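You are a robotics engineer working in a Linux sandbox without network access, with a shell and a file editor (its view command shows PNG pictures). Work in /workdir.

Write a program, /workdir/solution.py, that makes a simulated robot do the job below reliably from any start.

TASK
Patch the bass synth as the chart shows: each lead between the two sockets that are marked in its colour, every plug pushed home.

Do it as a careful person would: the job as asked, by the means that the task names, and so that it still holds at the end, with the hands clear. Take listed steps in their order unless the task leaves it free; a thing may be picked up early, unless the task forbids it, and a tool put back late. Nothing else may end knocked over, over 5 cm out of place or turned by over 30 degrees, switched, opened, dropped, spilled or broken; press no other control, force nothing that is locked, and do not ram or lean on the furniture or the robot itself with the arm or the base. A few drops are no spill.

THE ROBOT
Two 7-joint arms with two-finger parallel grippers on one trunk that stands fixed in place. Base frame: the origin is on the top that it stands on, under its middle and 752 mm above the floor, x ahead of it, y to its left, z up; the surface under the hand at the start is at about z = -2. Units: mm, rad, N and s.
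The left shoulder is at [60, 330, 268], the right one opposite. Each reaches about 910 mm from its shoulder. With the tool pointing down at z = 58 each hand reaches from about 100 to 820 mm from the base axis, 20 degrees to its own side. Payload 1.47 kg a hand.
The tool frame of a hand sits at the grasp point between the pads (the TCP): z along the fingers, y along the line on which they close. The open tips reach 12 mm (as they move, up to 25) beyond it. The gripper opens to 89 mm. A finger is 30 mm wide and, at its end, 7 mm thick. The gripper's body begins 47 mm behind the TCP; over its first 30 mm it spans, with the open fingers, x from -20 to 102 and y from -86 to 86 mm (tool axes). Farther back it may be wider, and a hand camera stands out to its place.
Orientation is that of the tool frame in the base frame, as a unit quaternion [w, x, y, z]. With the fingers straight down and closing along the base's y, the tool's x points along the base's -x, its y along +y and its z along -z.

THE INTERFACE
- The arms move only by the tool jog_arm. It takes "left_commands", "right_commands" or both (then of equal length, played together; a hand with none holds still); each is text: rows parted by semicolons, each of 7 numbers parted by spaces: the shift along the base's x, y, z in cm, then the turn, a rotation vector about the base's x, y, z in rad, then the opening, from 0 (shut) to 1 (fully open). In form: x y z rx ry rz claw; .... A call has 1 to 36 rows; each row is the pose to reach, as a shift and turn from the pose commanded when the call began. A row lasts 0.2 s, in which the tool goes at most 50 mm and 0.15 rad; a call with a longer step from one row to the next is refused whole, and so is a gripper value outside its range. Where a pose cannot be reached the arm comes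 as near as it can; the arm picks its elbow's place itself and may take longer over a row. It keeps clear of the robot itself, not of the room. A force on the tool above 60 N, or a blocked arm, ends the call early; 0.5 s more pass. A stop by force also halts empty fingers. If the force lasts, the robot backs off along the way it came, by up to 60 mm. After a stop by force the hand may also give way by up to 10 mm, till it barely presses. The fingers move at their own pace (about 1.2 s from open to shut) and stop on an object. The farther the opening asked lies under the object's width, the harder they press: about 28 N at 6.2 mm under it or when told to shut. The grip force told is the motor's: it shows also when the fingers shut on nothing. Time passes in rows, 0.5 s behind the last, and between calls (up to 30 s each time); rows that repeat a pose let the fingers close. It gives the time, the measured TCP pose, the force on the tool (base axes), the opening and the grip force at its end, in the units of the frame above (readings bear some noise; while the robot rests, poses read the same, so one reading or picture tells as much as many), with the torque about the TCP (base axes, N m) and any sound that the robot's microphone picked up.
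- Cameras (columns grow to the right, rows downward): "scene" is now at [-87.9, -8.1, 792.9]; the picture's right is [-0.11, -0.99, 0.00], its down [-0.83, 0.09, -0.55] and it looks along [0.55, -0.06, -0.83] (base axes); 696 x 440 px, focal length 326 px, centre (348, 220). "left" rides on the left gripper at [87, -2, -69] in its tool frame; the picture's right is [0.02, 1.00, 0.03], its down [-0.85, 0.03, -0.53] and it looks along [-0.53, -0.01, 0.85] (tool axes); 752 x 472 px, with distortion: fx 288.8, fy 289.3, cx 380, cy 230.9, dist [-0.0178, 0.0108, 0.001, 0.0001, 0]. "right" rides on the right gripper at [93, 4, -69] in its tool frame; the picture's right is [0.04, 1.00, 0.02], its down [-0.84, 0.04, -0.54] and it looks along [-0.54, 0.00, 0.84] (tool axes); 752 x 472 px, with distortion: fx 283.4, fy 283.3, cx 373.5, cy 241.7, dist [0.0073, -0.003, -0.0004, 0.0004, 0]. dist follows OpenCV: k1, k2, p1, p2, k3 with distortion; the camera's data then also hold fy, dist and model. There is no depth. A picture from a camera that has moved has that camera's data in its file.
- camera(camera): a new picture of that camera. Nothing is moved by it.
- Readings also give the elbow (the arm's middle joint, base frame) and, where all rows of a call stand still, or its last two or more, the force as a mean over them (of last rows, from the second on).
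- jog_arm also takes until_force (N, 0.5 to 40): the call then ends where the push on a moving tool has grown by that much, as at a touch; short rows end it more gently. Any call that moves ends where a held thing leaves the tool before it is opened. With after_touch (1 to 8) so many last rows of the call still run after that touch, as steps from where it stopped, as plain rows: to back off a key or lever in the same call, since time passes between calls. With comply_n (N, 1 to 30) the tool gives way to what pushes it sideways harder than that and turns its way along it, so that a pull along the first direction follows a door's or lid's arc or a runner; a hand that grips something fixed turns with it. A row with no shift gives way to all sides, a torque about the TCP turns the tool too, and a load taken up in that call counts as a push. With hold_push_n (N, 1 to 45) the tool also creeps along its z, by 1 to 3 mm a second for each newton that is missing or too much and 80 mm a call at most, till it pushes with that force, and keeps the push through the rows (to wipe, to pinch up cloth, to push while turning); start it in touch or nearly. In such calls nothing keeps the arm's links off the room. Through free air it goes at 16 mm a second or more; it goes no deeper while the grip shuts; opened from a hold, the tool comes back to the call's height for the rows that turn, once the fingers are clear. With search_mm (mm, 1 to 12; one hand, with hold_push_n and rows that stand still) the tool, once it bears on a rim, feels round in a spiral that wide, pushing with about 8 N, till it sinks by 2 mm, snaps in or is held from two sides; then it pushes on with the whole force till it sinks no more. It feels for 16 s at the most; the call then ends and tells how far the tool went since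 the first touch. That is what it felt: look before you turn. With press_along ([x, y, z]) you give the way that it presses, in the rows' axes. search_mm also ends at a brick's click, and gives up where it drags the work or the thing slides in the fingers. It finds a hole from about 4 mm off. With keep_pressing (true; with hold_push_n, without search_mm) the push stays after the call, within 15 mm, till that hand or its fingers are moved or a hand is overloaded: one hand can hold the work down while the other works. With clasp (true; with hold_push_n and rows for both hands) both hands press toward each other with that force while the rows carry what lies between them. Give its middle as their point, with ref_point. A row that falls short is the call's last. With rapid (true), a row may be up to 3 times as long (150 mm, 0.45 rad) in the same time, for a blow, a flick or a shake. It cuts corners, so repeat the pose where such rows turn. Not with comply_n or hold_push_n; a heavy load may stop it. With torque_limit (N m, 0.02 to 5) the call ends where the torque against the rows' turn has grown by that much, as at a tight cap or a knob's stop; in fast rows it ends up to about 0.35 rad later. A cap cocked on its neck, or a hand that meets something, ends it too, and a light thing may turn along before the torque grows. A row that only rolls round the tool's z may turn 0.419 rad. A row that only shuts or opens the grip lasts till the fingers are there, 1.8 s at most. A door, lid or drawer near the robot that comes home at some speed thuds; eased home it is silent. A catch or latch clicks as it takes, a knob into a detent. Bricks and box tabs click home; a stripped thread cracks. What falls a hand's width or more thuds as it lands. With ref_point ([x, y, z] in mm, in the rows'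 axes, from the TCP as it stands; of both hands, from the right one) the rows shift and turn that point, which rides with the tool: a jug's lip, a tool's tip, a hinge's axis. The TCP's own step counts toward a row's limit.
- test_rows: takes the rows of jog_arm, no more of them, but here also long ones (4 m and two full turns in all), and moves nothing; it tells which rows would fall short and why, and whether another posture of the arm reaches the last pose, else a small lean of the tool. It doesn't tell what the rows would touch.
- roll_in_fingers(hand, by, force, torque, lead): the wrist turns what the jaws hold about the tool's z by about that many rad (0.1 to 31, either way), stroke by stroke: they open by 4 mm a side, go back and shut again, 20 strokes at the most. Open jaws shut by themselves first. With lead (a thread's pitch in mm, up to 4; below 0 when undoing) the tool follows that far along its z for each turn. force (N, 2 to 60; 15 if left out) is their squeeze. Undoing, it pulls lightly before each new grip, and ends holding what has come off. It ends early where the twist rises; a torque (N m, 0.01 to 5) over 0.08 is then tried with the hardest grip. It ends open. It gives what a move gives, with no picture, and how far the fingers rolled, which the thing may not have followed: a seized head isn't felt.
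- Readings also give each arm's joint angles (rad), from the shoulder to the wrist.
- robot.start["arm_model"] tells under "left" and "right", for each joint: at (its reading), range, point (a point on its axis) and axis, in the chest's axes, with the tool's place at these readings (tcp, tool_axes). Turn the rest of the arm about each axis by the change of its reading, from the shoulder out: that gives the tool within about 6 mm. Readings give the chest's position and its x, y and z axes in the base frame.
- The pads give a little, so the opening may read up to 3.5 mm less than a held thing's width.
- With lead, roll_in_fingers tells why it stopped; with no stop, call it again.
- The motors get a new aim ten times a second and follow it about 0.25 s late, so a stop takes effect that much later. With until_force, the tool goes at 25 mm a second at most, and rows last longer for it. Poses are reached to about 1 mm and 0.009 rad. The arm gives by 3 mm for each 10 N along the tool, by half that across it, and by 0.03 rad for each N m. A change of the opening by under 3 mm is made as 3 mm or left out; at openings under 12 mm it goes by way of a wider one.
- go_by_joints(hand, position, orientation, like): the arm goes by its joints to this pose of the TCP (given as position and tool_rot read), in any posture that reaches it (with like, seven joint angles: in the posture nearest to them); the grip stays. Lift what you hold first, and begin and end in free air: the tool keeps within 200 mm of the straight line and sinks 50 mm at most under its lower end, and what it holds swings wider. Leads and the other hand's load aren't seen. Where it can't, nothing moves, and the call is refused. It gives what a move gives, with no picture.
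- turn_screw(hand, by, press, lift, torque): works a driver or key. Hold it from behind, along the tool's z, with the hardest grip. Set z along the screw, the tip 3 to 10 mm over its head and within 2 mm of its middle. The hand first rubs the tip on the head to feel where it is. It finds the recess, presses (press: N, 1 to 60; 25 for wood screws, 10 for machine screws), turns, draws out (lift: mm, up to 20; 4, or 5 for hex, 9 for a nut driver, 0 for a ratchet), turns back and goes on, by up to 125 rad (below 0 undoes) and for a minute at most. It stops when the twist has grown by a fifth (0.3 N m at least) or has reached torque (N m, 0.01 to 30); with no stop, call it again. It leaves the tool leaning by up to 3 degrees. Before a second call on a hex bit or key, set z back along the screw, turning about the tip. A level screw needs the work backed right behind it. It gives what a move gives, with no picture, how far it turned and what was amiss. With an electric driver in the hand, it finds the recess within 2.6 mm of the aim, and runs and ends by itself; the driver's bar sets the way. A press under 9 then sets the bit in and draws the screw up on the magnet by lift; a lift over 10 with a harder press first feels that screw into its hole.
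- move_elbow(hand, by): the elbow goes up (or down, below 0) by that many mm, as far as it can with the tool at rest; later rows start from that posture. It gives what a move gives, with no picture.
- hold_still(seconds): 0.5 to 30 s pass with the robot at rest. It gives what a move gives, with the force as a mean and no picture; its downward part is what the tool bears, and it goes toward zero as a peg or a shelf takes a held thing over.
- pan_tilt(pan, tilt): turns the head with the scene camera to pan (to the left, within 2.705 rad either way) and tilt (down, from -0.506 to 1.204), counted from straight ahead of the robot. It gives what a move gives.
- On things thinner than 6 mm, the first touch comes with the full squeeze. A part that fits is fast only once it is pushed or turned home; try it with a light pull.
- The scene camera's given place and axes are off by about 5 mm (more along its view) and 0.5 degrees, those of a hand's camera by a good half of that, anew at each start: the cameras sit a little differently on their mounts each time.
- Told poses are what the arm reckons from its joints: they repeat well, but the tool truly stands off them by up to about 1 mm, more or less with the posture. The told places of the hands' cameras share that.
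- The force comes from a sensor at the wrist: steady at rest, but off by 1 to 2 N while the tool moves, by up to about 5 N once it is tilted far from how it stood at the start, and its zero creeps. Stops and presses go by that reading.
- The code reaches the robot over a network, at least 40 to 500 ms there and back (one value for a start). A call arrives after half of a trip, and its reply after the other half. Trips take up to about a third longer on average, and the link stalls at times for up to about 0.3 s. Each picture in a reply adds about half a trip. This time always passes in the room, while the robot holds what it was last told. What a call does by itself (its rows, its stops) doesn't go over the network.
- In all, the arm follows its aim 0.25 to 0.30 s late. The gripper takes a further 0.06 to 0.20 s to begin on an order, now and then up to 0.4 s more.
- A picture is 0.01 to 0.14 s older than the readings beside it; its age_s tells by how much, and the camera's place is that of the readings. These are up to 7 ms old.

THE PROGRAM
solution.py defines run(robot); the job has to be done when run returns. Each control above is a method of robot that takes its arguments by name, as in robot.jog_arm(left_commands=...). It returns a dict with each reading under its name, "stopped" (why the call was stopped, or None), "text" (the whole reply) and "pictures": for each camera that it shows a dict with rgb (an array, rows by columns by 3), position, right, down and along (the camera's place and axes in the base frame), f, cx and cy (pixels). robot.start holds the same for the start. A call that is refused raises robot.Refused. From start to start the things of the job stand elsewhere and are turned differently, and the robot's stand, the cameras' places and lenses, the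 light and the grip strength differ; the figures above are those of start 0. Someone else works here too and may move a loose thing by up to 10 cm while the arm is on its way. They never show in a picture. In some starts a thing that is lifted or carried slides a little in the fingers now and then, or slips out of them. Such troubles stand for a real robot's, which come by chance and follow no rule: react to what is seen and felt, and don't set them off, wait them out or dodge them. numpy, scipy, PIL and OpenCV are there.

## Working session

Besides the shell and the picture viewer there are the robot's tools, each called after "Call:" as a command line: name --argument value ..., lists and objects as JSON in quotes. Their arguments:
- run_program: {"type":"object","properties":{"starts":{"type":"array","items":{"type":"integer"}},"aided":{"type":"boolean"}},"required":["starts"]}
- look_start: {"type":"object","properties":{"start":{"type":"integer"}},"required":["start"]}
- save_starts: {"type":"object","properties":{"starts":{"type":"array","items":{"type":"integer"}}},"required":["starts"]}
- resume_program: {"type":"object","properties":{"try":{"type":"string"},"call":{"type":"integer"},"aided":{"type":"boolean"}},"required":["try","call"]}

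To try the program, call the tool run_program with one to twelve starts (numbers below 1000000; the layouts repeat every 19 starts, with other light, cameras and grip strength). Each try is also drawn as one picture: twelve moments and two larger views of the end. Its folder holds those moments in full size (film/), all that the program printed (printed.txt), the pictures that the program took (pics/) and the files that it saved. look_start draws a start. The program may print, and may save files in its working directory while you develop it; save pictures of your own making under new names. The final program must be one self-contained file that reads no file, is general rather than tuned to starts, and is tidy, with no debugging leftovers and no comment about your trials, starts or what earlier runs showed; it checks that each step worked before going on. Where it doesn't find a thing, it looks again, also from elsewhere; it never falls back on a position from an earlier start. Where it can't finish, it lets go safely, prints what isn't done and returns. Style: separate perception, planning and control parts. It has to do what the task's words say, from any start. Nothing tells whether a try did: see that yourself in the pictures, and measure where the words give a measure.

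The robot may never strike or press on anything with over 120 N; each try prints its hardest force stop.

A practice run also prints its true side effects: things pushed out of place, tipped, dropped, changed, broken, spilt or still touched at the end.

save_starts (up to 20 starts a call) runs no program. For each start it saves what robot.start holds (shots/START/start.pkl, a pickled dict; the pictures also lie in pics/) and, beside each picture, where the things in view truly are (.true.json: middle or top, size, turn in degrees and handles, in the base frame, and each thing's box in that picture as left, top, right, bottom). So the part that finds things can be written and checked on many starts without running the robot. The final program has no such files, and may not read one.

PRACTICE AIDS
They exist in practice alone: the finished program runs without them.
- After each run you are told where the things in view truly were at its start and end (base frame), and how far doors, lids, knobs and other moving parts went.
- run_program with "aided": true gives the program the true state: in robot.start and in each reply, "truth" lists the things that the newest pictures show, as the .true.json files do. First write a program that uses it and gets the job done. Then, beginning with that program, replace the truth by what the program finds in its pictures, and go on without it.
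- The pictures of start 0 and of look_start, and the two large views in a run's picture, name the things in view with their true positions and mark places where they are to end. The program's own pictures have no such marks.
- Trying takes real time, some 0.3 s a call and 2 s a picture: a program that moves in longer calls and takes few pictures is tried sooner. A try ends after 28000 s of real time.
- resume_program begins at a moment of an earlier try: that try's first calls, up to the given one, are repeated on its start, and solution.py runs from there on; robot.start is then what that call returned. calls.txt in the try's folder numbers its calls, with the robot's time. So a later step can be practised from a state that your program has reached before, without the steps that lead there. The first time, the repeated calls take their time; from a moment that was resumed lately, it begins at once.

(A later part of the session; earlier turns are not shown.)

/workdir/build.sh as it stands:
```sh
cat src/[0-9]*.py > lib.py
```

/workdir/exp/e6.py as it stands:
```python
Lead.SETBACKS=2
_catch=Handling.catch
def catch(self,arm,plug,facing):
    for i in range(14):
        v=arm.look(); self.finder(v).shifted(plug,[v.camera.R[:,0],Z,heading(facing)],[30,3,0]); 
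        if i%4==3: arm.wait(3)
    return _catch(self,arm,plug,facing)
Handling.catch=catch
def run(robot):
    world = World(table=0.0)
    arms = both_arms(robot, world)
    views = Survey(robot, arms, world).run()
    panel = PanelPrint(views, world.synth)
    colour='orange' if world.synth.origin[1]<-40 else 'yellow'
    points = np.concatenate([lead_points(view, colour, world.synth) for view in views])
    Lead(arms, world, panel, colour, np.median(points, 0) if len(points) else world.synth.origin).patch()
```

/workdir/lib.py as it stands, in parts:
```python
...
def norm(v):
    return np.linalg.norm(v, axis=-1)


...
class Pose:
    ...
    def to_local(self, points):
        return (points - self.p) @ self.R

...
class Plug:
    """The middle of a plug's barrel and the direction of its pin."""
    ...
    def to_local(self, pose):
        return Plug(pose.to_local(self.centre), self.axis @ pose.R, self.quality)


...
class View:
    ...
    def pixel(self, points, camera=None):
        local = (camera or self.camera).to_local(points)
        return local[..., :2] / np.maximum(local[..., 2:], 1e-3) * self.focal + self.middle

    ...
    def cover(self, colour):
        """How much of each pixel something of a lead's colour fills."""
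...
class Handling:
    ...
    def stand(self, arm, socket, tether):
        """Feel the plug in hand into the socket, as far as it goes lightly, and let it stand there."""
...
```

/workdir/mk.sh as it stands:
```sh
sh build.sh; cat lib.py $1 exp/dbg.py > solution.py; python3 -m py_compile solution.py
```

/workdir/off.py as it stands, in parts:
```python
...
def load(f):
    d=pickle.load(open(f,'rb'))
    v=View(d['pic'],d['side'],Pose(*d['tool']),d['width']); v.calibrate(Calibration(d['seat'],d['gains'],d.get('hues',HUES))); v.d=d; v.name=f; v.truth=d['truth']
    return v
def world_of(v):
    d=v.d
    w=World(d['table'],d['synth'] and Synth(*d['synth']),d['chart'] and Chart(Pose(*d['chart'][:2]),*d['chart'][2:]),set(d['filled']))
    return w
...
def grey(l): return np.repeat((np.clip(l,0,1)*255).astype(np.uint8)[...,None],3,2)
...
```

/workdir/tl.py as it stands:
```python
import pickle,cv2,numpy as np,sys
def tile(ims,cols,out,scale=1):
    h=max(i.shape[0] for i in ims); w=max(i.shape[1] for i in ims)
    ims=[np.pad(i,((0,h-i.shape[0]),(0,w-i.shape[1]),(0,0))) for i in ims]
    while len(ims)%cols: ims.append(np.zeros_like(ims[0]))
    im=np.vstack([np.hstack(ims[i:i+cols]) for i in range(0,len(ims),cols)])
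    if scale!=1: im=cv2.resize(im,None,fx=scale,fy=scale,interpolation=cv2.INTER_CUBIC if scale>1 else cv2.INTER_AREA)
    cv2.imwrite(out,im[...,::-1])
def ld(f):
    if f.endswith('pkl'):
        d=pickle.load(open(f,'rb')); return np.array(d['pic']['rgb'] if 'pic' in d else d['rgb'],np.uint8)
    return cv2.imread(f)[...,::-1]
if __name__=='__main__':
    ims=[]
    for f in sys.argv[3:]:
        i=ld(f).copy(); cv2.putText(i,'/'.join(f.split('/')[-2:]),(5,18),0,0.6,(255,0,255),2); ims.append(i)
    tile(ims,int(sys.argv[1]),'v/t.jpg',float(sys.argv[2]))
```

Call:
run_program --starts '[0,5]' --aided true

```text
start 0: the program ran to its end; ended at 10 s after 3 calls; force stops 0; side effects: none; picture: runs/013_start0/film.png
truly, at the start (base frame, mm): red patch lead middle [561.0, -459.0, 4.0]; red jack plug middle [467.0, -547.0, 5.0], turned -56.0 degrees; red jack plug middle [444.0, -513.0, 5.0], turned -56.0 degrees; yellow patch lead middle [577.0, -353.0, 3.0]; yellow jack plug middle [455.0, -305.0, 5.0], turned -126.0 degrees; yellow jack plug middle [480.0, -271.0, 5.0], turned -128.0 degrees; green patch lead middle [522.0, -392.0, 2.0]; green jack plug middle [396.0, -422.0, 5.0], turned -88.0 degrees; green jack plug middle [394.0, -382.0, 5.0], turned -87.0 degrees; blue patch lead middle [364.0, 285.0, 1.0]; blue jack plug middle [399.0, 161.0, 5.0], turned 4.0 degrees; blue jack plug middle [357.0, 158.0, 5.0], turned 2.0 degrees; orange patch lead middle [444.0, 286.0, 1.0]; orange jack plug middle [473.0, 160.0, 5.0], turned 1.0 degrees; orange jack plug middle [431.0, 159.0, 5.0], turned -1.0 degrees; purple patch lead middle [578.0, 285.0, 1.0]
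truly, at the end (base frame, mm): red patch lead middle [561.0, -459.0, 4.0]; red jack plug middle [467.0, -547.0, 5.0], turned -56.0 degrees; red jack plug middle [444.0, -513.0, 5.0], turned -56.0 degrees; yellow patch lead middle [577.0, -353.0, 3.0]; yellow jack plug middle [455.0, -305.0, 5.0], turned -126.0 degrees; yellow jack plug middle [480.0, -271.0, 5.0], turned -128.0 degrees; green patch lead middle [522.0, -392.0, 2.0]; green jack plug middle [396.0, -422.0, 5.0], turned -88.0 degrees; green jack plug middle [394.0, -382.0, 5.0], turned -87.0 degrees; blue patch lead middle [364.0, 285.0, 1.0]; blue jack plug middle [399.0, 161.0, 5.0], turned 4.0 degrees; blue jack plug middle [357.0, 158.0, 5.0], turned 2.0 degrees; orange patch lead middle [444.0, 286.0, 1.0]; orange jack plug middle [473.0, 160.0, 5.0], turned 1.0 degrees; orange jack plug middle [431.0, 159.0, 5.0], turned -1.0 degrees; purple patch lead middle [578.0, 285.0, 1.0]
.look())
                 ~~~~~~~~^^
  File "solution.py", line 1666, in look
    v = _look(self); w = self.planner.world
  File "solution.py", line 1147, in look
    picture = self.robot.camera(camera=self.side)["pictures"][self.side]
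              ~~~~~~~~~~~~~~~~~^^^^^^^^^^^^^^^^^^
  File "solution.py", line 1654, in call
    Spy.time = r['time_s']
               ~^^^^^^^^^^
KeyError: 'time_s'

real 10 s, cpu 1 s

start 5: the program ran to its end; ended at 5 s after 3 calls; force stops 0; side effects: none; picture: runs/013_start5/film.png
truly, at the start (base frame, mm): red patch lead middle [554.0, -383.0, 4.0]; red jack plug middle [450.0, -460.0, 6.0], turned -62.0 degrees; red jack plug middle [431.0, -425.0, 6.0], turned -62.0 degrees; yellow patch lead middle [557.0, -276.0, 2.0]; yellow jack plug middle [426.0, -280.0, 6.0], turned -101.0 degrees; yellow jack plug middle [433.0, -240.0, 6.0], turned -102.0 degrees; green patch lead middle [555.0, -336.0, 5.0]; green jack plug middle [429.0, -373.0, 6.0], turned -86.0 degrees; green jack plug middle [426.0, -332.0, 6.0], turned -86.0 degrees; blue patch lead middle [322.0, 317.0, 2.0]; blue jack plug middle [374.0, 195.0, 6.0], turned 5.0 degrees; blue jack plug middle [330.0, 192.0, 6.0], turned 3.0 degrees; orange patch lead middle [404.0, 356.0, 2.0]; orange jack plug middle [443.0, 231.0, 6.0], turned 5.0 degrees; orange jack plug middle [401.0, 226.0, 6.0], turned 3.0 degrees; purple patch lead middle [456.0, 313.0, 7.0]
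truly, at the end (base frame, mm): red patch lead middle [554.0, -383.0, 4.0]; red jack plug middle [450.0, -460.0, 6.0], turned -62.0 degrees; red jack plug middle [431.0, -425.0, 6.0], turned -62.0 degrees; yellow patch lead middle [557.0, -276.0, 2.0]; yellow jack plug middle [426.0, -280.0, 6.0], turned -101.0 degrees; yellow jack plug middle [433.0, -240.0, 6.0], turned -102.0 degrees; green patch lead middle [555.0, -336.0, 5.0]; green jack plug middle [429.0, -373.0, 6.0], turned -86.0 degrees; green jack plug middle [426.0, -332.0, 6.0], turned -86.0 degrees; blue patch lead middle [322.0, 317.0, 2.0]; blue jack plug middle [374.0, 195.0, 6.0], turned 5.0 degrees; blue jack plug middle [330.0, 192.0, 6.0], turned 3.0 degrees; orange patch lead middle [404.0, 356.0, 2.0]; orange jack plug middle [443.0, 231.0, 6.0], turned 5.0 degrees; orange jack plug middle [401.0, 226.0, 6.0], turned 3.0 degrees; purple patch lead middle [456.0, 313.0, 7.0]
.look())
                 ~~~~~~~~^^
  File "solution.py", line 1666, in look
    v = _look(self); w = self.planner.world
  File "solution.py", line 1147, in look
    picture = self.robot.camera(camera=self.side)["pictures"][self.side]
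              ~~~~~~~~~~~~~~~~~^^^^^^^^^^^^^^^^^^
  File "solution.py", line 1654, in call
    Spy.time = r['time_s']
               ~^^^^^^^^^^
KeyError: 'time_s'

real 6 s, cpu 1 s
```

```bash
cd /workdir && sed -i "s/Spy.time = r\['time_s'\]/Spy.time = r.get('time_s', getattr(Spy, 'time', 0))/" exp/dbg.py && sh mk.sh exp/e6.py
```

```text
(no output)
```

Call:
run_program --starts '[0,5]' --aided true

```text
start 0: the program ran to its end; ended at 275 s after 126 calls; force stops 0; side effects: none; picture: runs/014_start0/film.png
truly, at the start (base frame, mm): red patch lead middle [561.0, -459.0, 4.0]; red jack plug middle [467.0, -547.0, 5.0], turned -56.0 degrees; red jack plug middle [444.0, -513.0, 5.0], turned -56.0 degrees; yellow patch lead middle [577.0, -353.0, 3.0]; yellow jack plug middle [455.0, -305.0, 5.0], turned -126.0 degrees; yellow jack plug middle [480.0, -271.0, 5.0], turned -128.0 degrees; green patch lead middle [522.0, -392.0, 2.0]; green jack plug middle [396.0, -422.0, 5.0], turned -88.0 degrees; green jack plug middle [394.0, -382.0, 5.0], turned -87.0 degrees; blue patch lead middle [364.0, 285.0, 1.0]; blue jack plug middle [399.0, 161.0, 5.0], turned 4.0 degrees; blue jack plug middle [357.0, 158.0, 5.0], turned 2.0 degrees; orange patch lead middle [444.0, 286.0, 1.0]; orange jack plug middle [473.0, 160.0, 5.0], turned 1.0 degrees; orange jack plug middle [431.0, 159.0, 5.0], turned -1.0 degrees; purple patch lead middle [578.0, 285.0, 1.0]
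truly, at the end (base frame, mm): red patch lead middle [561.0, -459.0, 4.0]; red jack plug middle [467.0, -547.0, 5.0], turned -56.0 degrees; red jack plug middle [444.0, -513.0, 5.0], turned -56.0 degrees; yellow patch lead middle [577.0, -353.0, 3.0]; yellow jack plug middle [455.0, -305.0, 5.0], turned -126.0 degrees; yellow jack plug middle [480.0, -271.0, 5.0], turned -128.0 degrees; green patch lead middle [522.0, -392.0, 2.0]; green jack plug middle [396.0, -422.0, 5.0], turned -88.0 degrees; green jack plug middle [394.0, -382.0, 5.0], turned -87.0 degrees; blue patch lead middle [364.0, 285.0, 1.0]; blue jack plug middle [399.0, 161.0, 5.0], turned 4.0 degrees; blue jack plug middle [357.0, 158.0, 5.0], turned 2.0 degrees; orange patch lead middle [549.0, 54.0, 100.0]; orange jack plug middle [501.0, -26.0, 65.0], turned -46.0 degrees; orange jack plug middle [560.0, 11.0, 76.0], turned -99.0 degrees; purple patch lead middle [578.0, 285.0, 1.0]
orange lead: something is in the way of the orange plug
orange lead: something is in the way of the orange plug
orange NOT DONE 126 275.3
real 514 s, cpu 15 s

start 5: the program ran to its end; ended at 204 s after 94 calls; force stops 0; side effects: synth yellow lead a is still touched; synth yellow lead b is still touched; picture: runs/014_start5/film.png
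truly, at the start (base frame, mm): red patch lead middle [554.0, -383.0, 4.0]; red jack plug middle [450.0, -460.0, 6.0], turned -62.0 degrees; red jack plug middle [431.0, -425.0, 6.0], turned -62.0 degrees; yellow patch lead middle [557.0, -276.0, 2.0]; yellow jack plug middle [426.0, -280.0, 6.0], turned -101.0 degrees; yellow jack plug middle [433.0, -240.0, 6.0], turned -102.0 degrees; green patch lead middle [555.0, -336.0, 5.0]; green jack plug middle [429.0, -373.0, 6.0], turned -86.0 degrees; green jack plug middle [426.0, -332.0, 6.0], turned -86.0 degrees; blue patch lead middle [322.0, 317.0, 2.0]; blue jack plug middle [374.0, 195.0, 6.0], turned 5.0 degrees; blue jack plug middle [330.0, 192.0, 6.0], turned 3.0 degrees; orange patch lead middle [404.0, 356.0, 2.0]; orange jack plug middle [443.0, 231.0, 6.0], turned 5.0 degrees; orange jack plug middle [401.0, 226.0, 6.0], turned 3.0 degrees; purple patch lead middle [456.0, 313.0, 7.0]
truly, at the end (base frame, mm): red patch lead middle [554.0, -383.0, 4.0]; red jack plug middle [450.0, -460.0, 6.0], turned -62.0 degrees; red jack plug middle [431.0, -425.0, 6.0], turned -62.0 degrees; yellow patch lead middle [548.0, -198.0, 252.0]; yellow jack plug middle [618.0, -238.0, 312.0], turned 150.0 degrees; yellow jack plug middle [589.0, -70.0, 198.0], turned 73.0 degrees; green patch lead middle [555.0, -336.0, 3.0]; green jack plug middle [429.0, -371.0, 6.0], turned -86.0 degrees; green jack plug middle [426.0, -328.0, 6.0], turned -90.0 degrees; blue patch lead middle [322.0, 317.0, 2.0]; blue jack plug middle [374.0, 195.0, 6.0], turned 5.0 degrees; blue jack plug middle [330.0, 192.0, 6.0], turned 3.0 degrees; orange patch lead middle [404.0, 356.0, 2.0]; orange jack plug middle [443.0, 231.0, 6.0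], turned 5.0 degrees; orange jack plug middle [401.0, 226.0, 6.0], turned 3.0 degrees; purple patch lead middle [456.0, 313.0, 7.0]
yellow lead: the yellow plug did not find its hole
yellow lead: the yellow plug did not find its hole
yellow NOT DONE 94 203.7
real 438 s, cpu 11 s
```

```bash
cd /workdir && sed -n '/=====/,$p' runs/014_start0/log.txt | grep -v '   pic' | cut -c1-230; sed -n '/hanging/,$p' runs/014_start5/log.txt | grep -v '   pic' | cut -c1-330
```

```text
===== orange
#28 58.8 l grip<find_loose_plug [420.7, -101.5, 258.7] F [-0.1, -0.1, -0.2] w 88.7   
#29 61.4 l swing<travel<find_loose_plug [419.0, 268.2, 241.3] F [0.3, -0.2, 0.2] w 88.7 q [ 0.2 -0.6  0.   2.7 -0.1  0.8  0.3] dq 0.01  
   > travel = Course(cost 0.0 None q [ 0.2 -0.6 -0.   2.7 -0.1  0.8  0.3] z [ 0.3  0.  -0.9])
#31 63.4 l swing<travel<find_loose_plug [359.0, 178.1, 241.5] F [0.1, 0.0, 0.1] w 88.7 q [ 0.6 -0.7  0.   2.7 -0.2  0.9  0.7] dq 0.02  
   > travel = Course(cost 0.0 None q [ 0.6 -0.7  0.   2.7 -0.2  0.9  0.7] z [ 0.3  0.  -0.9])
   > locate = [Synth([528.3 -66.9  59.5] -1.9) 0.98]
   > lying = [Plug([472.8 168.8   4.9] [0.02, -1.0, 0.0] q0.93) Plug([431.3 167.8   4.9] [-0.01, -1.0, 0.0] q0.93)]
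#33 68.5 l grip<pick_up [359.1, 178.1, 241.4] F [0.1, 0.0, 0.1] w 56.0   
#34 72.9 l swing<travel<pick_up [472.2, 183.8, 168.0] F [-0.3, -0.4, -0.1] w 56.0 q [-0.   0.1 -0.1  2.4  1.2  1.2 -2.4] dq 0.11  
   > travel = Course(cost 0.3 Grasp(Plug([472.8 168.8   4.9] [0.02, -1.0, 0.0] q0.93) lean 60 roll 0) q [-0.1  0.1  0.   2.4  1.2  1.2 -2.4] z [ 0.  -0.9 -0.5])
#35 77.7 l pick_up [472.5, 183.9, 68.6] F [0.0, -0.3, 0.3] w 56.0  {'until_force': 4} 
   > again = Plug([472.4 169.    4.9] [0.02, -1.0, 0.0] q0.99)
#37 79.8 l grip<pick_up [472.6, 183.9, 68.6] F [0.0, -0.3, 0.2] w 28.1   
#38 81.4 l pick_up [472.5, 184.9, 39.2] F [0.0, -0.1, 0.2] w 28.1   
#39 85.3 l pick_up [472.1, 184.1, 23.5] F [-0.2, -0.2, 0.7] w 28.1  {'until_force': 3} ['stopped in row 16 (left hand): FORCE']
#40 86.3 l pick_up [472.3, 184.1, 24.4] F [0.1, -0.2, 0.1] w 28.1   
#41 87.9 l grip<close_on<pick_up [472.2, 184.1, 24.3] F [0.1, -0.2, 0.1] w 13.6   
#42 94.5 l pick_up [472.5, 183.6, 167.9] F [-0.1, -0.4, -0.3] w 13.6  {'until_force': 4} 
#43 102.6 l glide<travel<hand_over [482.7, 180.8, 601.7] F [-0.2, -0.2, -0.5] w 13.6 q [-0.1 -0.5 -0.   2.1  1.5  1.2 -1.6]   
#44 103.8 l glide<travel<hand_over [472.2, 184.1, 625.1] F [-0.1, -0.3, -0.6] w 13.6 q [-0.1 -0.6 -0.   2.1  1.6  1.2 -1.6]   
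   > travel = Course(cost 0.2 None q [ 0.2 -0.6 -0.2  2.1  1.5  1.  -1.5] z [ 0.5 -0.9 -0. ])
#45 109.3 l hand_over [572.3, -12.2, 625.8] F [-0.9, -0.5, -0.4] w 13.6   
#46 110.5 r grip<hand_over [320.1, -479.8, 339.3] F [0.0, -0.1, -0.3] w 88.7   
#47 116.0 r swing<travel<hand_over [476.7, 38.0, 287.1] F [0.0, 0.0, -0.2] w 88.7 q [ 0.6 -0.   0.3  2.1 -0.5  0.7 -2.2] dq 0.16  
   > travel = Course(cost 0.3 190.11 q [ 0.7 -0.   0.1  2.1 -0.5  0.7 -2.2] z [ 0.5  0.1 -0.8])
#49 117.8 r hand_over [491.0, -41.6, 287.9] F [-0.2, 0.5, -0.4] w 88.7   
   > hanging [559.7  11.5 208.4] = Plug([547.9  18.8 211.7] [0.04, 0.08, -1.0] q0.97)
   > shifted [-0.7  1.1  2. ] q0.97
   > shifted [-0.7  1.1  1.9] q0.98
   > shifted [-0.5  0.8  1.3] q0.97
   > shifted [-0.5  0.7  1.2] q0.98
#55 124.2 r wait<catch<hand_over [491.2, -41.3, 288.2] F [-0.3, 0.3, -0.2] w 88.7  {'seconds': 3} 
   > shifted [-0.5  0.8  1.4] q0.98
   > shifted [-0.5  0.8  1.3] q0.98
   > shifted [-0.5  0.9  1.5] q0.98
   > shifted [-0.5  0.9  1.5] q0.97
#60 129.9 r wait<catch<hand_over [491.2, -41.3, 288.2] F [0.2, 0.3, -0.1] w 88.7  {'seconds': 3} 
   > shifted [-0.4  0.7  1.3] q0.97
   > shifted [-0.4  0.7  1.2] q0.98
   > shifted [-0.2  0.3  0.6] q0.98
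   > shifted [-0.3  0.5  1. ] q0.98
#65 135.6 r wait<catch<hand_over [491.2, -41.3, 288.2] F [-0.1, 0.3, -0.3] w 88.7  {'seconds': 3} 
   > shifted [-0.6  1.1  1.9] q0.97
   > shifted [-0.5  0.8  1.3] q0.98
#68 138.8 r catch<catch<hand_over [495.7, 7.2, 225.8] F [-0.3, 0.0, -0.3] w 49.9   
#69 141.4 r catch<catch<hand_over [534.4, 15.6, 224.4] F [-0.2, -0.1, -0.1] w 49.9   
#70 143.2 r grip<close_on<catch [534.8, 16.3, 224.6] F [-0.1, 0.0, -0.5] w 13.6   
#71 150.4 l glide<travel<plug_in [578.6, 200.8, 306.9] F [-0.3, -0.3, -0.2] w 13.6 q [-0.2  0.   0.1  2.3  1.8  1.3 -2.4]   
   > travel = Course(cost -2.4 None q [-0.2  0.   0.   2.3  1.8  1.3 -2.4] z [ 0.5 -0.9  0. ])
#72 153.0 r glide<travel<stand [546.7, 11.6, 223.0] F [-0.4, -0.3, -0.2] w 13.6 q [ 0.5  0.2  0.2  2.  -0.7  0.7 -1.9]   
   > travel = Course(cost 0.0 178.11 q [ 0.7  0.2  0.   2.  -0.6  0.6 -1.9] z [ 0.5 -0.  -0.8])
   > shifted [-0.8 -1.4] q0.92
   > shifted [-0.5] q0.90
   > locate = [Synth([529.1 -67.2  59.5] -1.9) 0.95]
#74 158.2 r stand<plug_in [548.5, 12.0, 125.2] F [-0.1, 0.3, -0.2] w 13.6  {'until_force': 4} 
#76 161.2 r stand<plug_in [548.3, 11.5, 116.4] F [-0.9, 0.1, -0.2] w 13.6  {'until_force': 3} ['stopped in row 8 (right hand): FORCE']
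#77 164.9 r stand<plug_in [546.5, 11.7, 99.1] F [0.1, 0.6, -0.2] w 13.6  {'hold_push_n': 10, 'search_mm': 5} ['the right tool went since the first touch: [-1.9, 0.0, -17.3]', 'stopped in row 3 (right hand): it sank and bears again
#78 166.4 r grip<let_go<stand [546.6, 11.6, 100.3] F [-0.4, 0.4, -0.4] w 21.5   
#79 173.4 r back_out<plug_in [454.1, 15.6, 221.4] F [-0.1, 0.0, -0.4] w 21.5  {'until_force': 4} 
#80 175.7 r swing<travel<park [318.9, -480.0, 340.2] F [0.0, -0.1, 0.2] w 21.5 q [-0.5 -0.6 -0.   2.3 -0.   1.5 -1.6] dq 0.04  
   > travel = Course(cost -1.6 None q [-0.5 -0.6  0.   2.3  0.   1.5 -1.6] z [ 0.  0. -1.])
#81 180.2 l glide<travel [531.0, 87.3, 265.5] F [-0.2, -0.4, -0.2] w 13.6 q [ 0.1  0.2  0.2  1.7  0.5  1.3 -2. ]   
#82 184.6 l glide<travel<stand [481.3, -25.6, 222.9] F [0.2, -0.2, -0.3] w 13.6 q [ 0.4  0.1  0.4  2.1 -0.6  0.7 -1.9]   
   > travel = Course(cost 0.0 178.11 q [ 0.8  0.1  0.   2.1 -0.6  0.7 -1.9] z [ 0.5 -0.  -0.9])
   > shifted [-1.8 -4.3] q0.83
   > shifted [-0.2] q0.81
   > locate = [Synth([528.5 -66.7  59.5] -1.8) 0.95]
#84 189.8 l stand<plug_in [481.5, -25.5, 126.4] F [0.0, -0.1, -0.2] w 13.6  {'until_force': 4} 
#86 193.5 l stand<plug_in [481.3, -25.8, 109.6] F [-2.1, 0.4, 0.0] w 13.6  {'until_force': 3} 
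#87 198.2 l stand<plug_in [478.9, -25.7, 99.2] F [-0.4, -0.5, -0.1] w 13.6  {'hold_push_n': 10, 'search_mm': 5} ['the left tool went since the first touch: [-3.0, 0.2, -8.0]', 'stopped in row 3 (left hand): it sank and bears again
#88 199.4 l grip<let_go<stand [478.9, -25.6, 99.1] F [0.1, 0.0, 0.0] w 21.5   
#89 201.1 l push_home<plug_in [492.8, -26.5, 104.3] F [-0.3, -0.2, 0.2] w 21.5   
   > shifted [ 2.9 -0.2] q1.00
   > gap_under  [0 4] = 11.95
#91 203.1 l grip<close_on<push_home [493.0, -26.1, 104.5] F [-0.2, 0.1, 0.2] w 13.6   
#92 204.5 l push_home<plug_in [493.1, -26.2, 104.5] F [-1.5, 1.4, 3.9] w 13.6   
#93 205.9 l push_home<plug_in [492.9, -26.1, 104.5] F [-1.5, 1.3, 7.7] w 13.6   
#94 207.3 l push_home<plug_in [492.9, -26.1, 104.5] F [-2.8, 2.4, 11.0] w 13.6   
#95 208.7 l push_home<plug_in [492.9, -26.0, 104.2] F [-2.3, 2.0, 14.5] w 13.6   
#96 210.2 l push_home<plug_in [492.7, -26.1, 103.5] F [-3.2, 3.1, 16.8] w 13.6   
#97 211.7 l push_home<plug_in [492.6, -25.9, 103.4] F [-2.8, 2.6, 20.4] w 13.6   
#98 213.0 l push_home<plug_in [492.6, -25.9, 103.3] F [-2.3, 3.1, 22.9] w 13.6   
#99 214.5 l push_home<plug_in [493.2, -25.5, 99.4] F [0.1, 0.2, 19.0] w 13.6   
#100 215.9 l push_home<plug_in [493.1, -25.5, 96.8] F [-0.1, 0.0, 19.0] w 13.6   
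#101 217.3 l push_home<plug_in [493.2, -25.6, 94.1] F [-0.3, -0.1, 18.0] w 13.6   ['heard: snap']
#102 218.8 l push_home<plug_in [493.3, -25.6, 92.8] F [-1.4, 1.0, 21.1] w 13.6   
#103 220.2 l push_home<plug_in [493.3, -25.6, 92.8] F [-1.3, 2.1, 25.1] w 13.6   
#104 221.6 l push_home<plug_in [493.2, -25.6, 92.7] F [-2.4, 2.1, 27.9] w 13.6   
#105 223.2 l push_home<plug_in [493.2, -25.6, 92.7] F [0.4, -0.2, 0.3] w 13.6   
#106 224.9 l grip<let_go<push_home [493.3, -25.6, 92.7] F [0.0, -0.2, 0.1] w 21.5   
   > shifted [-8.5  0.4] q1.00
   > gap_under  [0 4] = 0.54
#108 232.4 l back_out<plug_in [424.4, -21.4, 226.6] F [-0.1, -0.3, 0.1] w 21.5  {'until_force': 4} 
#109 234.4 l grip<reach_round [424.5, -21.4, 226.3] F [-0.1, -0.2, 0.0] w 88.7   
#110 236.1 l swing<travel<reach_round [488.0, 14.4, 226.8] F [-0.1, -0.2, 0.1] w 88.7 q [ 0.3  0.   0.4  2.1 -0.3  0.8 -2.3] dq 0.38  
   > travel = Course(cost 0.2 178.17 q [ 0.7  0.   0.   2.1 -0.3  0.8 -2.3] z [ 0.3 -0.  -0.9])
   > locate = [Synth([528.3 -66.7  59.5] -1.8) 0.95]
   > shifted [ 3.3 -0.8] q0.91
   > gap_under  [1 5] = 12.26
#112 238.3 l grip<reach_round [487.6, 14.1, 226.9] F [-0.2, -0.3, 0.1] w 23.5   
#113 244.3 l reach_round [531.4, 12.4, 104.7] F [-0.5, 0.2, 1.3] w 23.5  {'until_force': 5} 
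#114 246.3 l reach_round [541.1, 11.6, 105.3] F [-2.9, -0.5, 1.9] w 23.5  {'until_force': 4} ['stopped in row 6 (left hand): FORCE']
   !! next_step something is in the way of the orange plug
#115 247.6 r wait<rise [319.6, -480.3, 340.1] F [0.0, 0.0, -0.5] w 21.5  {'seconds': 0.5} 
#116 252.4 l rise [541.5, 12.6, 207.4] F [-0.2, 0.1, 0.1] w 23.5  {'until_force': 5} 
#117 253.7 r wait<rise [319.7, -480.3, 340.1] F [0.1, 0.1, -0.5] w 21.5  {'seconds': 0.5} 
#118 255.7 l grip<reach_round [541.5, 12.6, 207.3] F [-0.2, 0.0, 0.0] w 88.7   
#119 257.3 l swing<travel<reach_round [487.5, 14.7, 227.4] F [-0.1, 0.1, 0.2] w 88.7 q [ 0.6  0.   0.1  2.1 -0.3  0.8 -2.3] dq 0.10  
   > travel = Course(cost 0.2 178.17 q [ 0.7  0.   0.   2.1 -0.3  0.8 -2.3] z [ 0.3 -0.  -0.9])
   > locate = [Synth([528.3 -66.8  59.5] -1.8) 0.95]
   > shifted [ 3.8 -0.8] q0.79
   > gap_under  [1 5] = 12.78
#121 259.7 l grip<reach_round [487.7, 14.5, 227.0] F [-0.1, 0.0, 0.3] w 24.1   
#122 265.7 l reach_round [531.4, 11.7, 105.6] F [-0.8, 0.0, 1.5] w 24.1  {'until_force': 5} 
#123 267.8 l reach_round [542.9, 11.6, 105.4] F [-3.0, -0.3, 2.1] w 24.4  {'until_force': 4} ['stopped in row 7 (left hand): FORCE']
   !! next_step something is in the way of the orange plug
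#124 269.1 r wait<rise [319.6, -480.3, 340.1] F [-0.1, 0.3, -0.5] w 21.5  {'seconds': 0.5} 
#125 274.0 l rise [543.8, 12.3, 207.0] F [-0.2, 0.0, 0.2] w 24.1  {'until_force': 5} 
#126 275.3 r wait<rise [319.7, -480.3, 340.1] F [-0.1, 0.1, -0.3] w 21.5  {'seconds': 0.5} 
   > hanging [579.7 -71.3 212.8] = Plug([592.8 -69.8 231.3] [-0.12, 0.0, -0.99] q0.95)
   > shifted [-0.3  0.8  2. ] q0.96
   > shifted [-0.5  1.1  2.8] q0.96
   > shifted [-0.3  0.8  2. ] q0.96
   > shifted [-0.3  0.7  1.7] q0.96
#56 109.3 r wait<catch<hand_over [611.1, -16.8, 636.1] F [0.1, 0.2, -0.1] w 14.5  {'seconds': 3} 
   > shifted [-0.2  0.6  1.4] q0.96
   > shifted [-0.5  1.   2.7] q0.96
   > shifted [-0.5  1.   2.5] q0.96
   > shifted [-0.5  1.1  2.9] q0.96
#61 113.9 r wait<catch<hand_over [611.1, -16.8, 636.1] F [-0.1, 0.1, -0.2] w 14.5  {'seconds': 3} 
   > shifted [-0.5  1.   2.7] q0.96
   > shifted [-0.3  0.8  1.9] q0.96
   > shifted [-0.5  1.   2.7] q0.96
   > shifted [-0.3  0.8  1.8] q0.96
#66 118.6 r wait<catch<hand_over [611.1, -16.8, 636.1] F [0.2, 0.3, 0.1] w 14.5  {'seconds': 3} 
   > shifted [-0.5  1.   2.7] q0.96
   > shifted [-0.3  0.8  1.8] q0.96
#69 120.5 l catch<catch<hand_over [541.9, -71.9, 247.5] F [0.2, 0.0, 0.3] w 49.9   
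#70 122.2 l catch<catch<hand_over [582.6, -69.7, 246.2] F [0.3, -0.2, 0.2] w 49.9   
#71 123.8 l grip<close_on<catch [582.6, -69.7, 246.1] F [0.3, -0.2, 0.1] w 14.5   
#72 127.8 r glide<travel [606.9, -138.9, 523.8] F [-0.2, -0.1, 0.4] w 14.5 q [-0.5 -0.   0.6  1.5  0.8  1.2 -1.2]   
#73 133.1 r glide<travel<plug_in [603.4, -261.1, 331.7] F [0.0, 0.3, 0.3] w 14.5 q [-0.6 -0.   0.5  2.1  1.2  1.1 -1.9]   
   > travel = Course(cost -2.4 None q [-0.2 -0.   0.   2.1  1.2  1.1 -1.9] z [ 0.4  0.7 -0.5])
#74 135.5 l glide<travel<stand [567.5, -72.0, 227.6] F [0.7, -0.4, 0.3] w 14.5 q [ 0.5  0.4  0.3  1.7 -0.7  0.8 -1.9]   
   > travel = Course(cost 0.0 182.07 q [ 0.7  0.4  0.   1.7 -0.6  0.7 -1.9] z [ 0.5  0.  -0.8])
   > shifted [-2.8  5. ] q0.77
   > shifted [-4.5] q0.73
   > locate = [Synth([549.6 -30.1  63.3] 2.1) 0.96]
#76 140.6 l stand<plug_in [569.1, -71.2, 126.7] F [0.3, 0.0, 0.4] w 14.5  {'until_force': 4} 
#78 142.8 l stand<plug_in [569.2, -71.5, 121.6] F [0.4, -0.7, 1.2] w 14.5  {'until_force': 3} ['stopped in row 7 (left hand): FORCE']
#79 160.1 l stand<plug_in [564.8, -71.3, 115.9] F [-1.3, -2.1, 7.2] w 14.5  {'hold_push_n': 10, 'search_mm': 5} ['the left tool went since the first touch: [-5.4, 0.4, -5.4]']
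#80 161.2 l stand<plug_in [569.4, -67.4, 132.5] F [0.7, -0.3, 0.7] w 14.5   
   !! next_step the yellow plug did not find its hole
#81 162.3 r wait<rise [603.4, -260.6, 331.6] F [-0.1, 0.3, 0.4] w 14.5  {'seconds': 0.5} 
#82 166.0 l rise [569.6, -67.5, 209.3] F [0.4, -0.3, 0.5] w 14.5  {'until_force': 5} 
#83 167.2 r wait<rise [603.4, -260.6, 331.6] F [0.1, 0.6, 0.4] w 14.5  {'seconds': 0.5} 
#84 169.5 r glide<travel<plug_in [605.6, -259.1, 331.4] F [0.2, 0.5, 0.5] w 14.5 q [-0.6 -0.   0.5  2.1  1.2  1.1 -1.9]   
   > travel = Course(cost -2.4 None q [-0.2 -0.   0.   2.1  1.2  1.1 -1.9] z [ 0.4  0.8 -0.5])
#85 171.9 l glide<travel<stand [568.9, -70.7, 223.0] F [0.4, -0.3, 0.5] w 14.5 q [ 0.5  0.4  0.3  1.7 -0.7  0.8 -1.9]   
   > travel = Course(cost 0.4 182.07 q [ 0.7  0.4  0.   1.7 -0.6  0.7 -1.9] z [ 0.5  0.  -0.8])
   > shifted [-5.  0.] q0.76
   > shifted [-5.1] q0.76
   > locate = [Synth([549.2 -29.9  63.3] 2.0) 0.96]
#87 176.9 l stand<plug_in [568.5, -70.7, 121.5] F [0.3, -0.1, 0.2] w 14.5  {'until_force': 4} 
#89 179.2 l stand<plug_in [568.5, -71.0, 116.1] F [0.7, 0.0, 1.0] w 14.5  {'until_force': 3} ['stopped in row 7 (left hand): FORCE']
#90 196.4 l stand<plug_in [566.3, -75.6, 110.5] F [0.5, 2.0, 8.3] w 14.7  {'hold_push_n': 10, 'search_mm': 5} ['the left tool went since the first touch: [-2.9, -4.5, -5.4]']
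#91 197.4 l stand<plug_in [566.5, -71.0, 127.7] F [0.6, 0.2, 0.6] w 14.7   
   !! next_step the yellow plug did not find its hole
#92 198.6 r wait<rise [605.5, -259.3, 331.5] F [0.1, 0.3, 0.5] w 14.5  {'seconds': 0.5} 
#93 202.6 l rise [566.3, -70.5, 209.2] F [0.6, -0.2, 0.6] w 14.7  {'until_force': 5} 
#94 203.7 r wait<rise [605.5, -259.2, 331.5] F [0.0, 0.5, 0.8] w 14.5  {'seconds': 0.5} 
```

View /workdir/runs/014_start0/film.png

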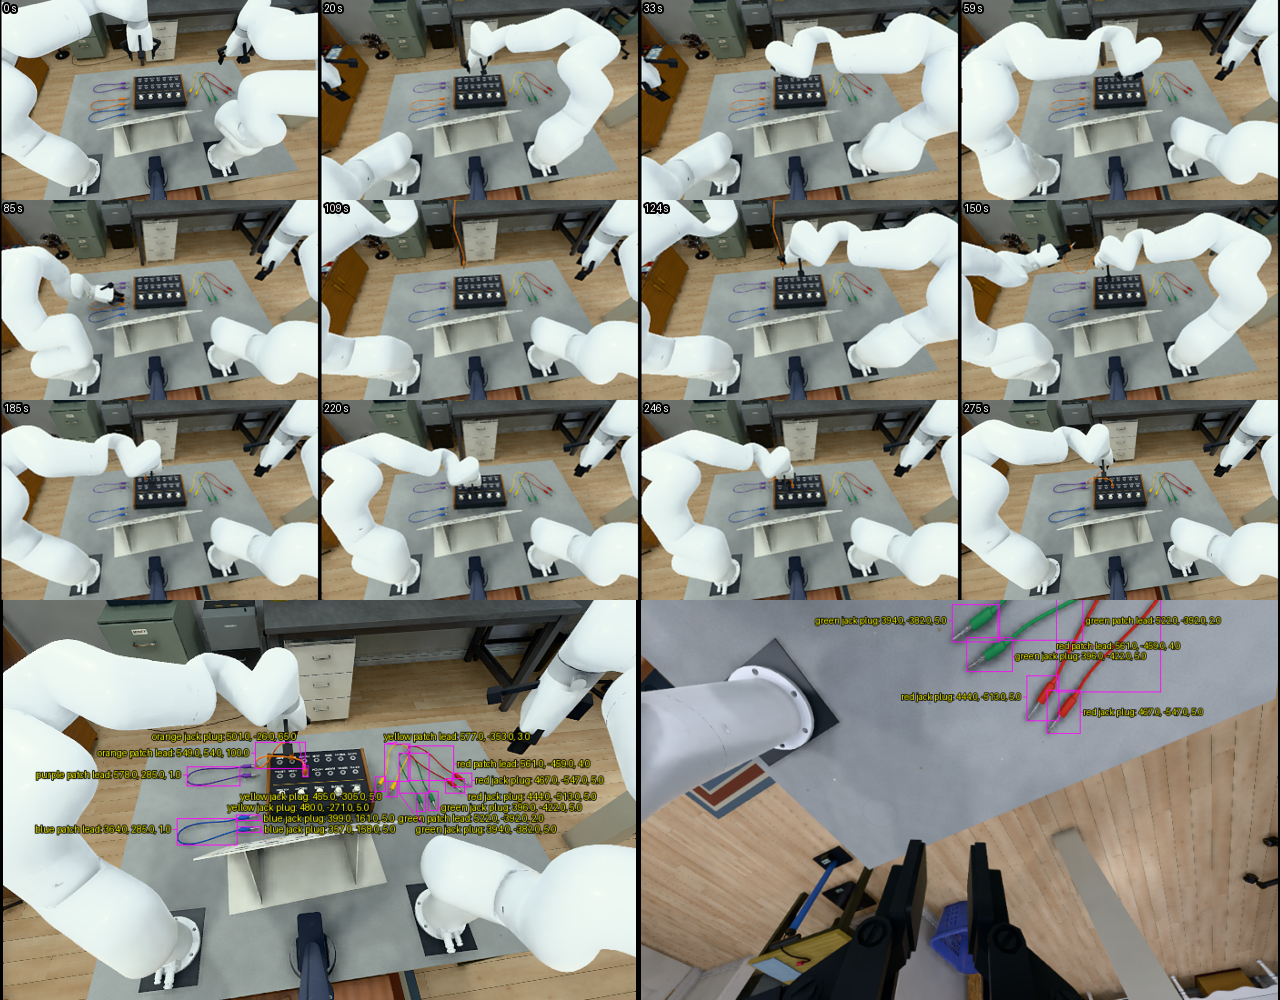

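```bash
cd /workdir && python3 tl.py 3 0.75 runs/014_start0/v{0085,0111,0120}*.pkl runs/014_start5/v{0068,0075,0077}*.pkl; python3 -c "
from off import *
for d,c in (('runs/014_start5','yellow'),('runs/014_start0','orange')):
  for f in sorted(glob.glob(d+'/v*stand.pkl')):
    v=load(f); w=world_of(v)
    for t in v.truth:
        if t['name']==c+' jack plug':
            l=v.tool.to_local(np.array(t['centre']))
            if norm(l)<60: h=Plug(*v.d['held']); e=l-(h.centre+9*w.scale*h.axis); print(f,l,'along %.1f across %.1f'%(e@h.axis,e@np.cross(h.axis,Y)),t['tilt'],t['yaw'],t['centre'])
"
```

```text
runs/014_start5/v0075_stand.pkl [-6.2  0.1 30.6] along -1.0 across 9.3 2 41.0 [589.0, -71.0, 205.0]
runs/014_start5/v0077_stand.pkl [-6.2  0.5 29.5] along 2.5 across 8.7 2 41.0 [590.0, -70.0, 105.0]
runs/014_start5/v0086_stand.pkl [-10.3  -0.   25.3] along -3.2 across 9.9 1 58.0 [591.0, -70.0, 207.0]
runs/014_start5/v0088_stand.pkl [-10.3  -0.1  25.9] along 2.4 across 10.3 1 58.0 [591.0, -70.0, 105.0]
runs/014_start0/v0073_stand.pkl [ 0.9 -0.1 26.6] along -0.3 across 1.1 1 -98.0 [560.0, 11.0, 200.0]
runs/014_start0/v0075_stand.pkl [ 1.7 -0.6 26.3] along 0.5 across 0.3 1 -98.0 [561.0, 11.0, 102.0]
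runs/014_start0/v0083_stand.pkl [-5.1  0.3 30.6] along -0.2 across 0.2 1 -46.0 [501.0, -26.0, 199.0]
runs/014_start0/v0085_stand.pkl [-4.7  0.1 30.9] along 0.5 across 0.1 1 -45.0 [501.0, -26.0, 102.0]
```

View /workdir/v/t.jpg

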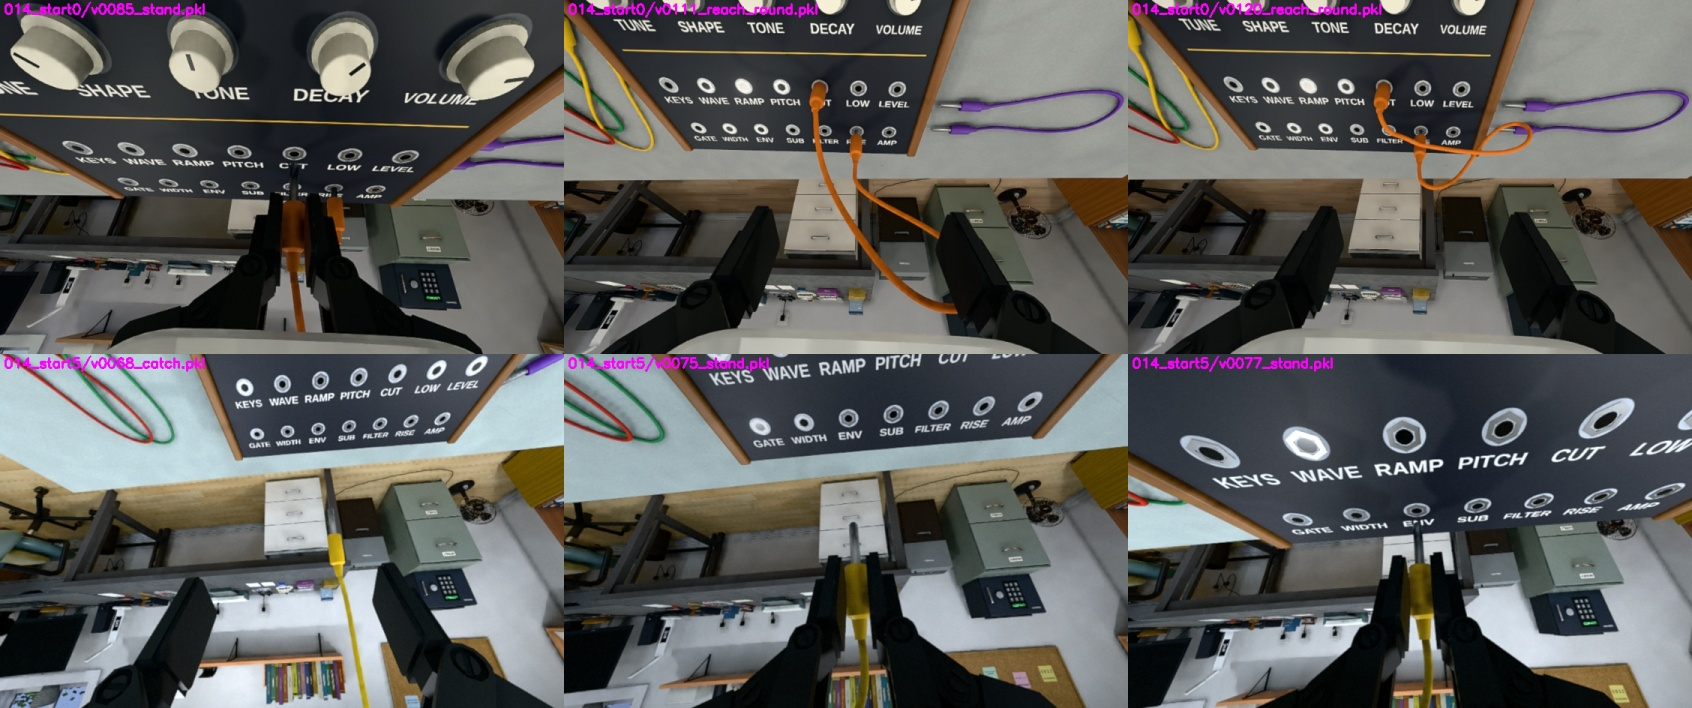

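```bash
cd /workdir && python3 -c "
from off import *
ims=[]
for d,c,ns in (('runs/014_start5','yellow',(68,75,88)),('runs/014_start0','orange',(36,73,85,90,107))):
  for n in ns:
    v=load(glob.glob(d+'/v%04d*'%n)[0]); w=world_of(v)
    T=min([np.array(t['centre']) for t in v.truth if t['name']==c+' jack plug'],key=lambda p:norm(p-v.tool.p))
    x,y=v.pixel(T).round().astype(int)
    im=np.hstack([v.rgb[y-95:y+95,x-24:x+24],grey(v.cover(c))[y-95:y+95,x-24:x+24]])
    ims.append(cv2.resize(im,None,fx=3.5,fy=3.5,interpolation=cv2.INTER_CUBIC))
tile(ims,4,'v/t.jpg')
"
```

```text
(no output)
```

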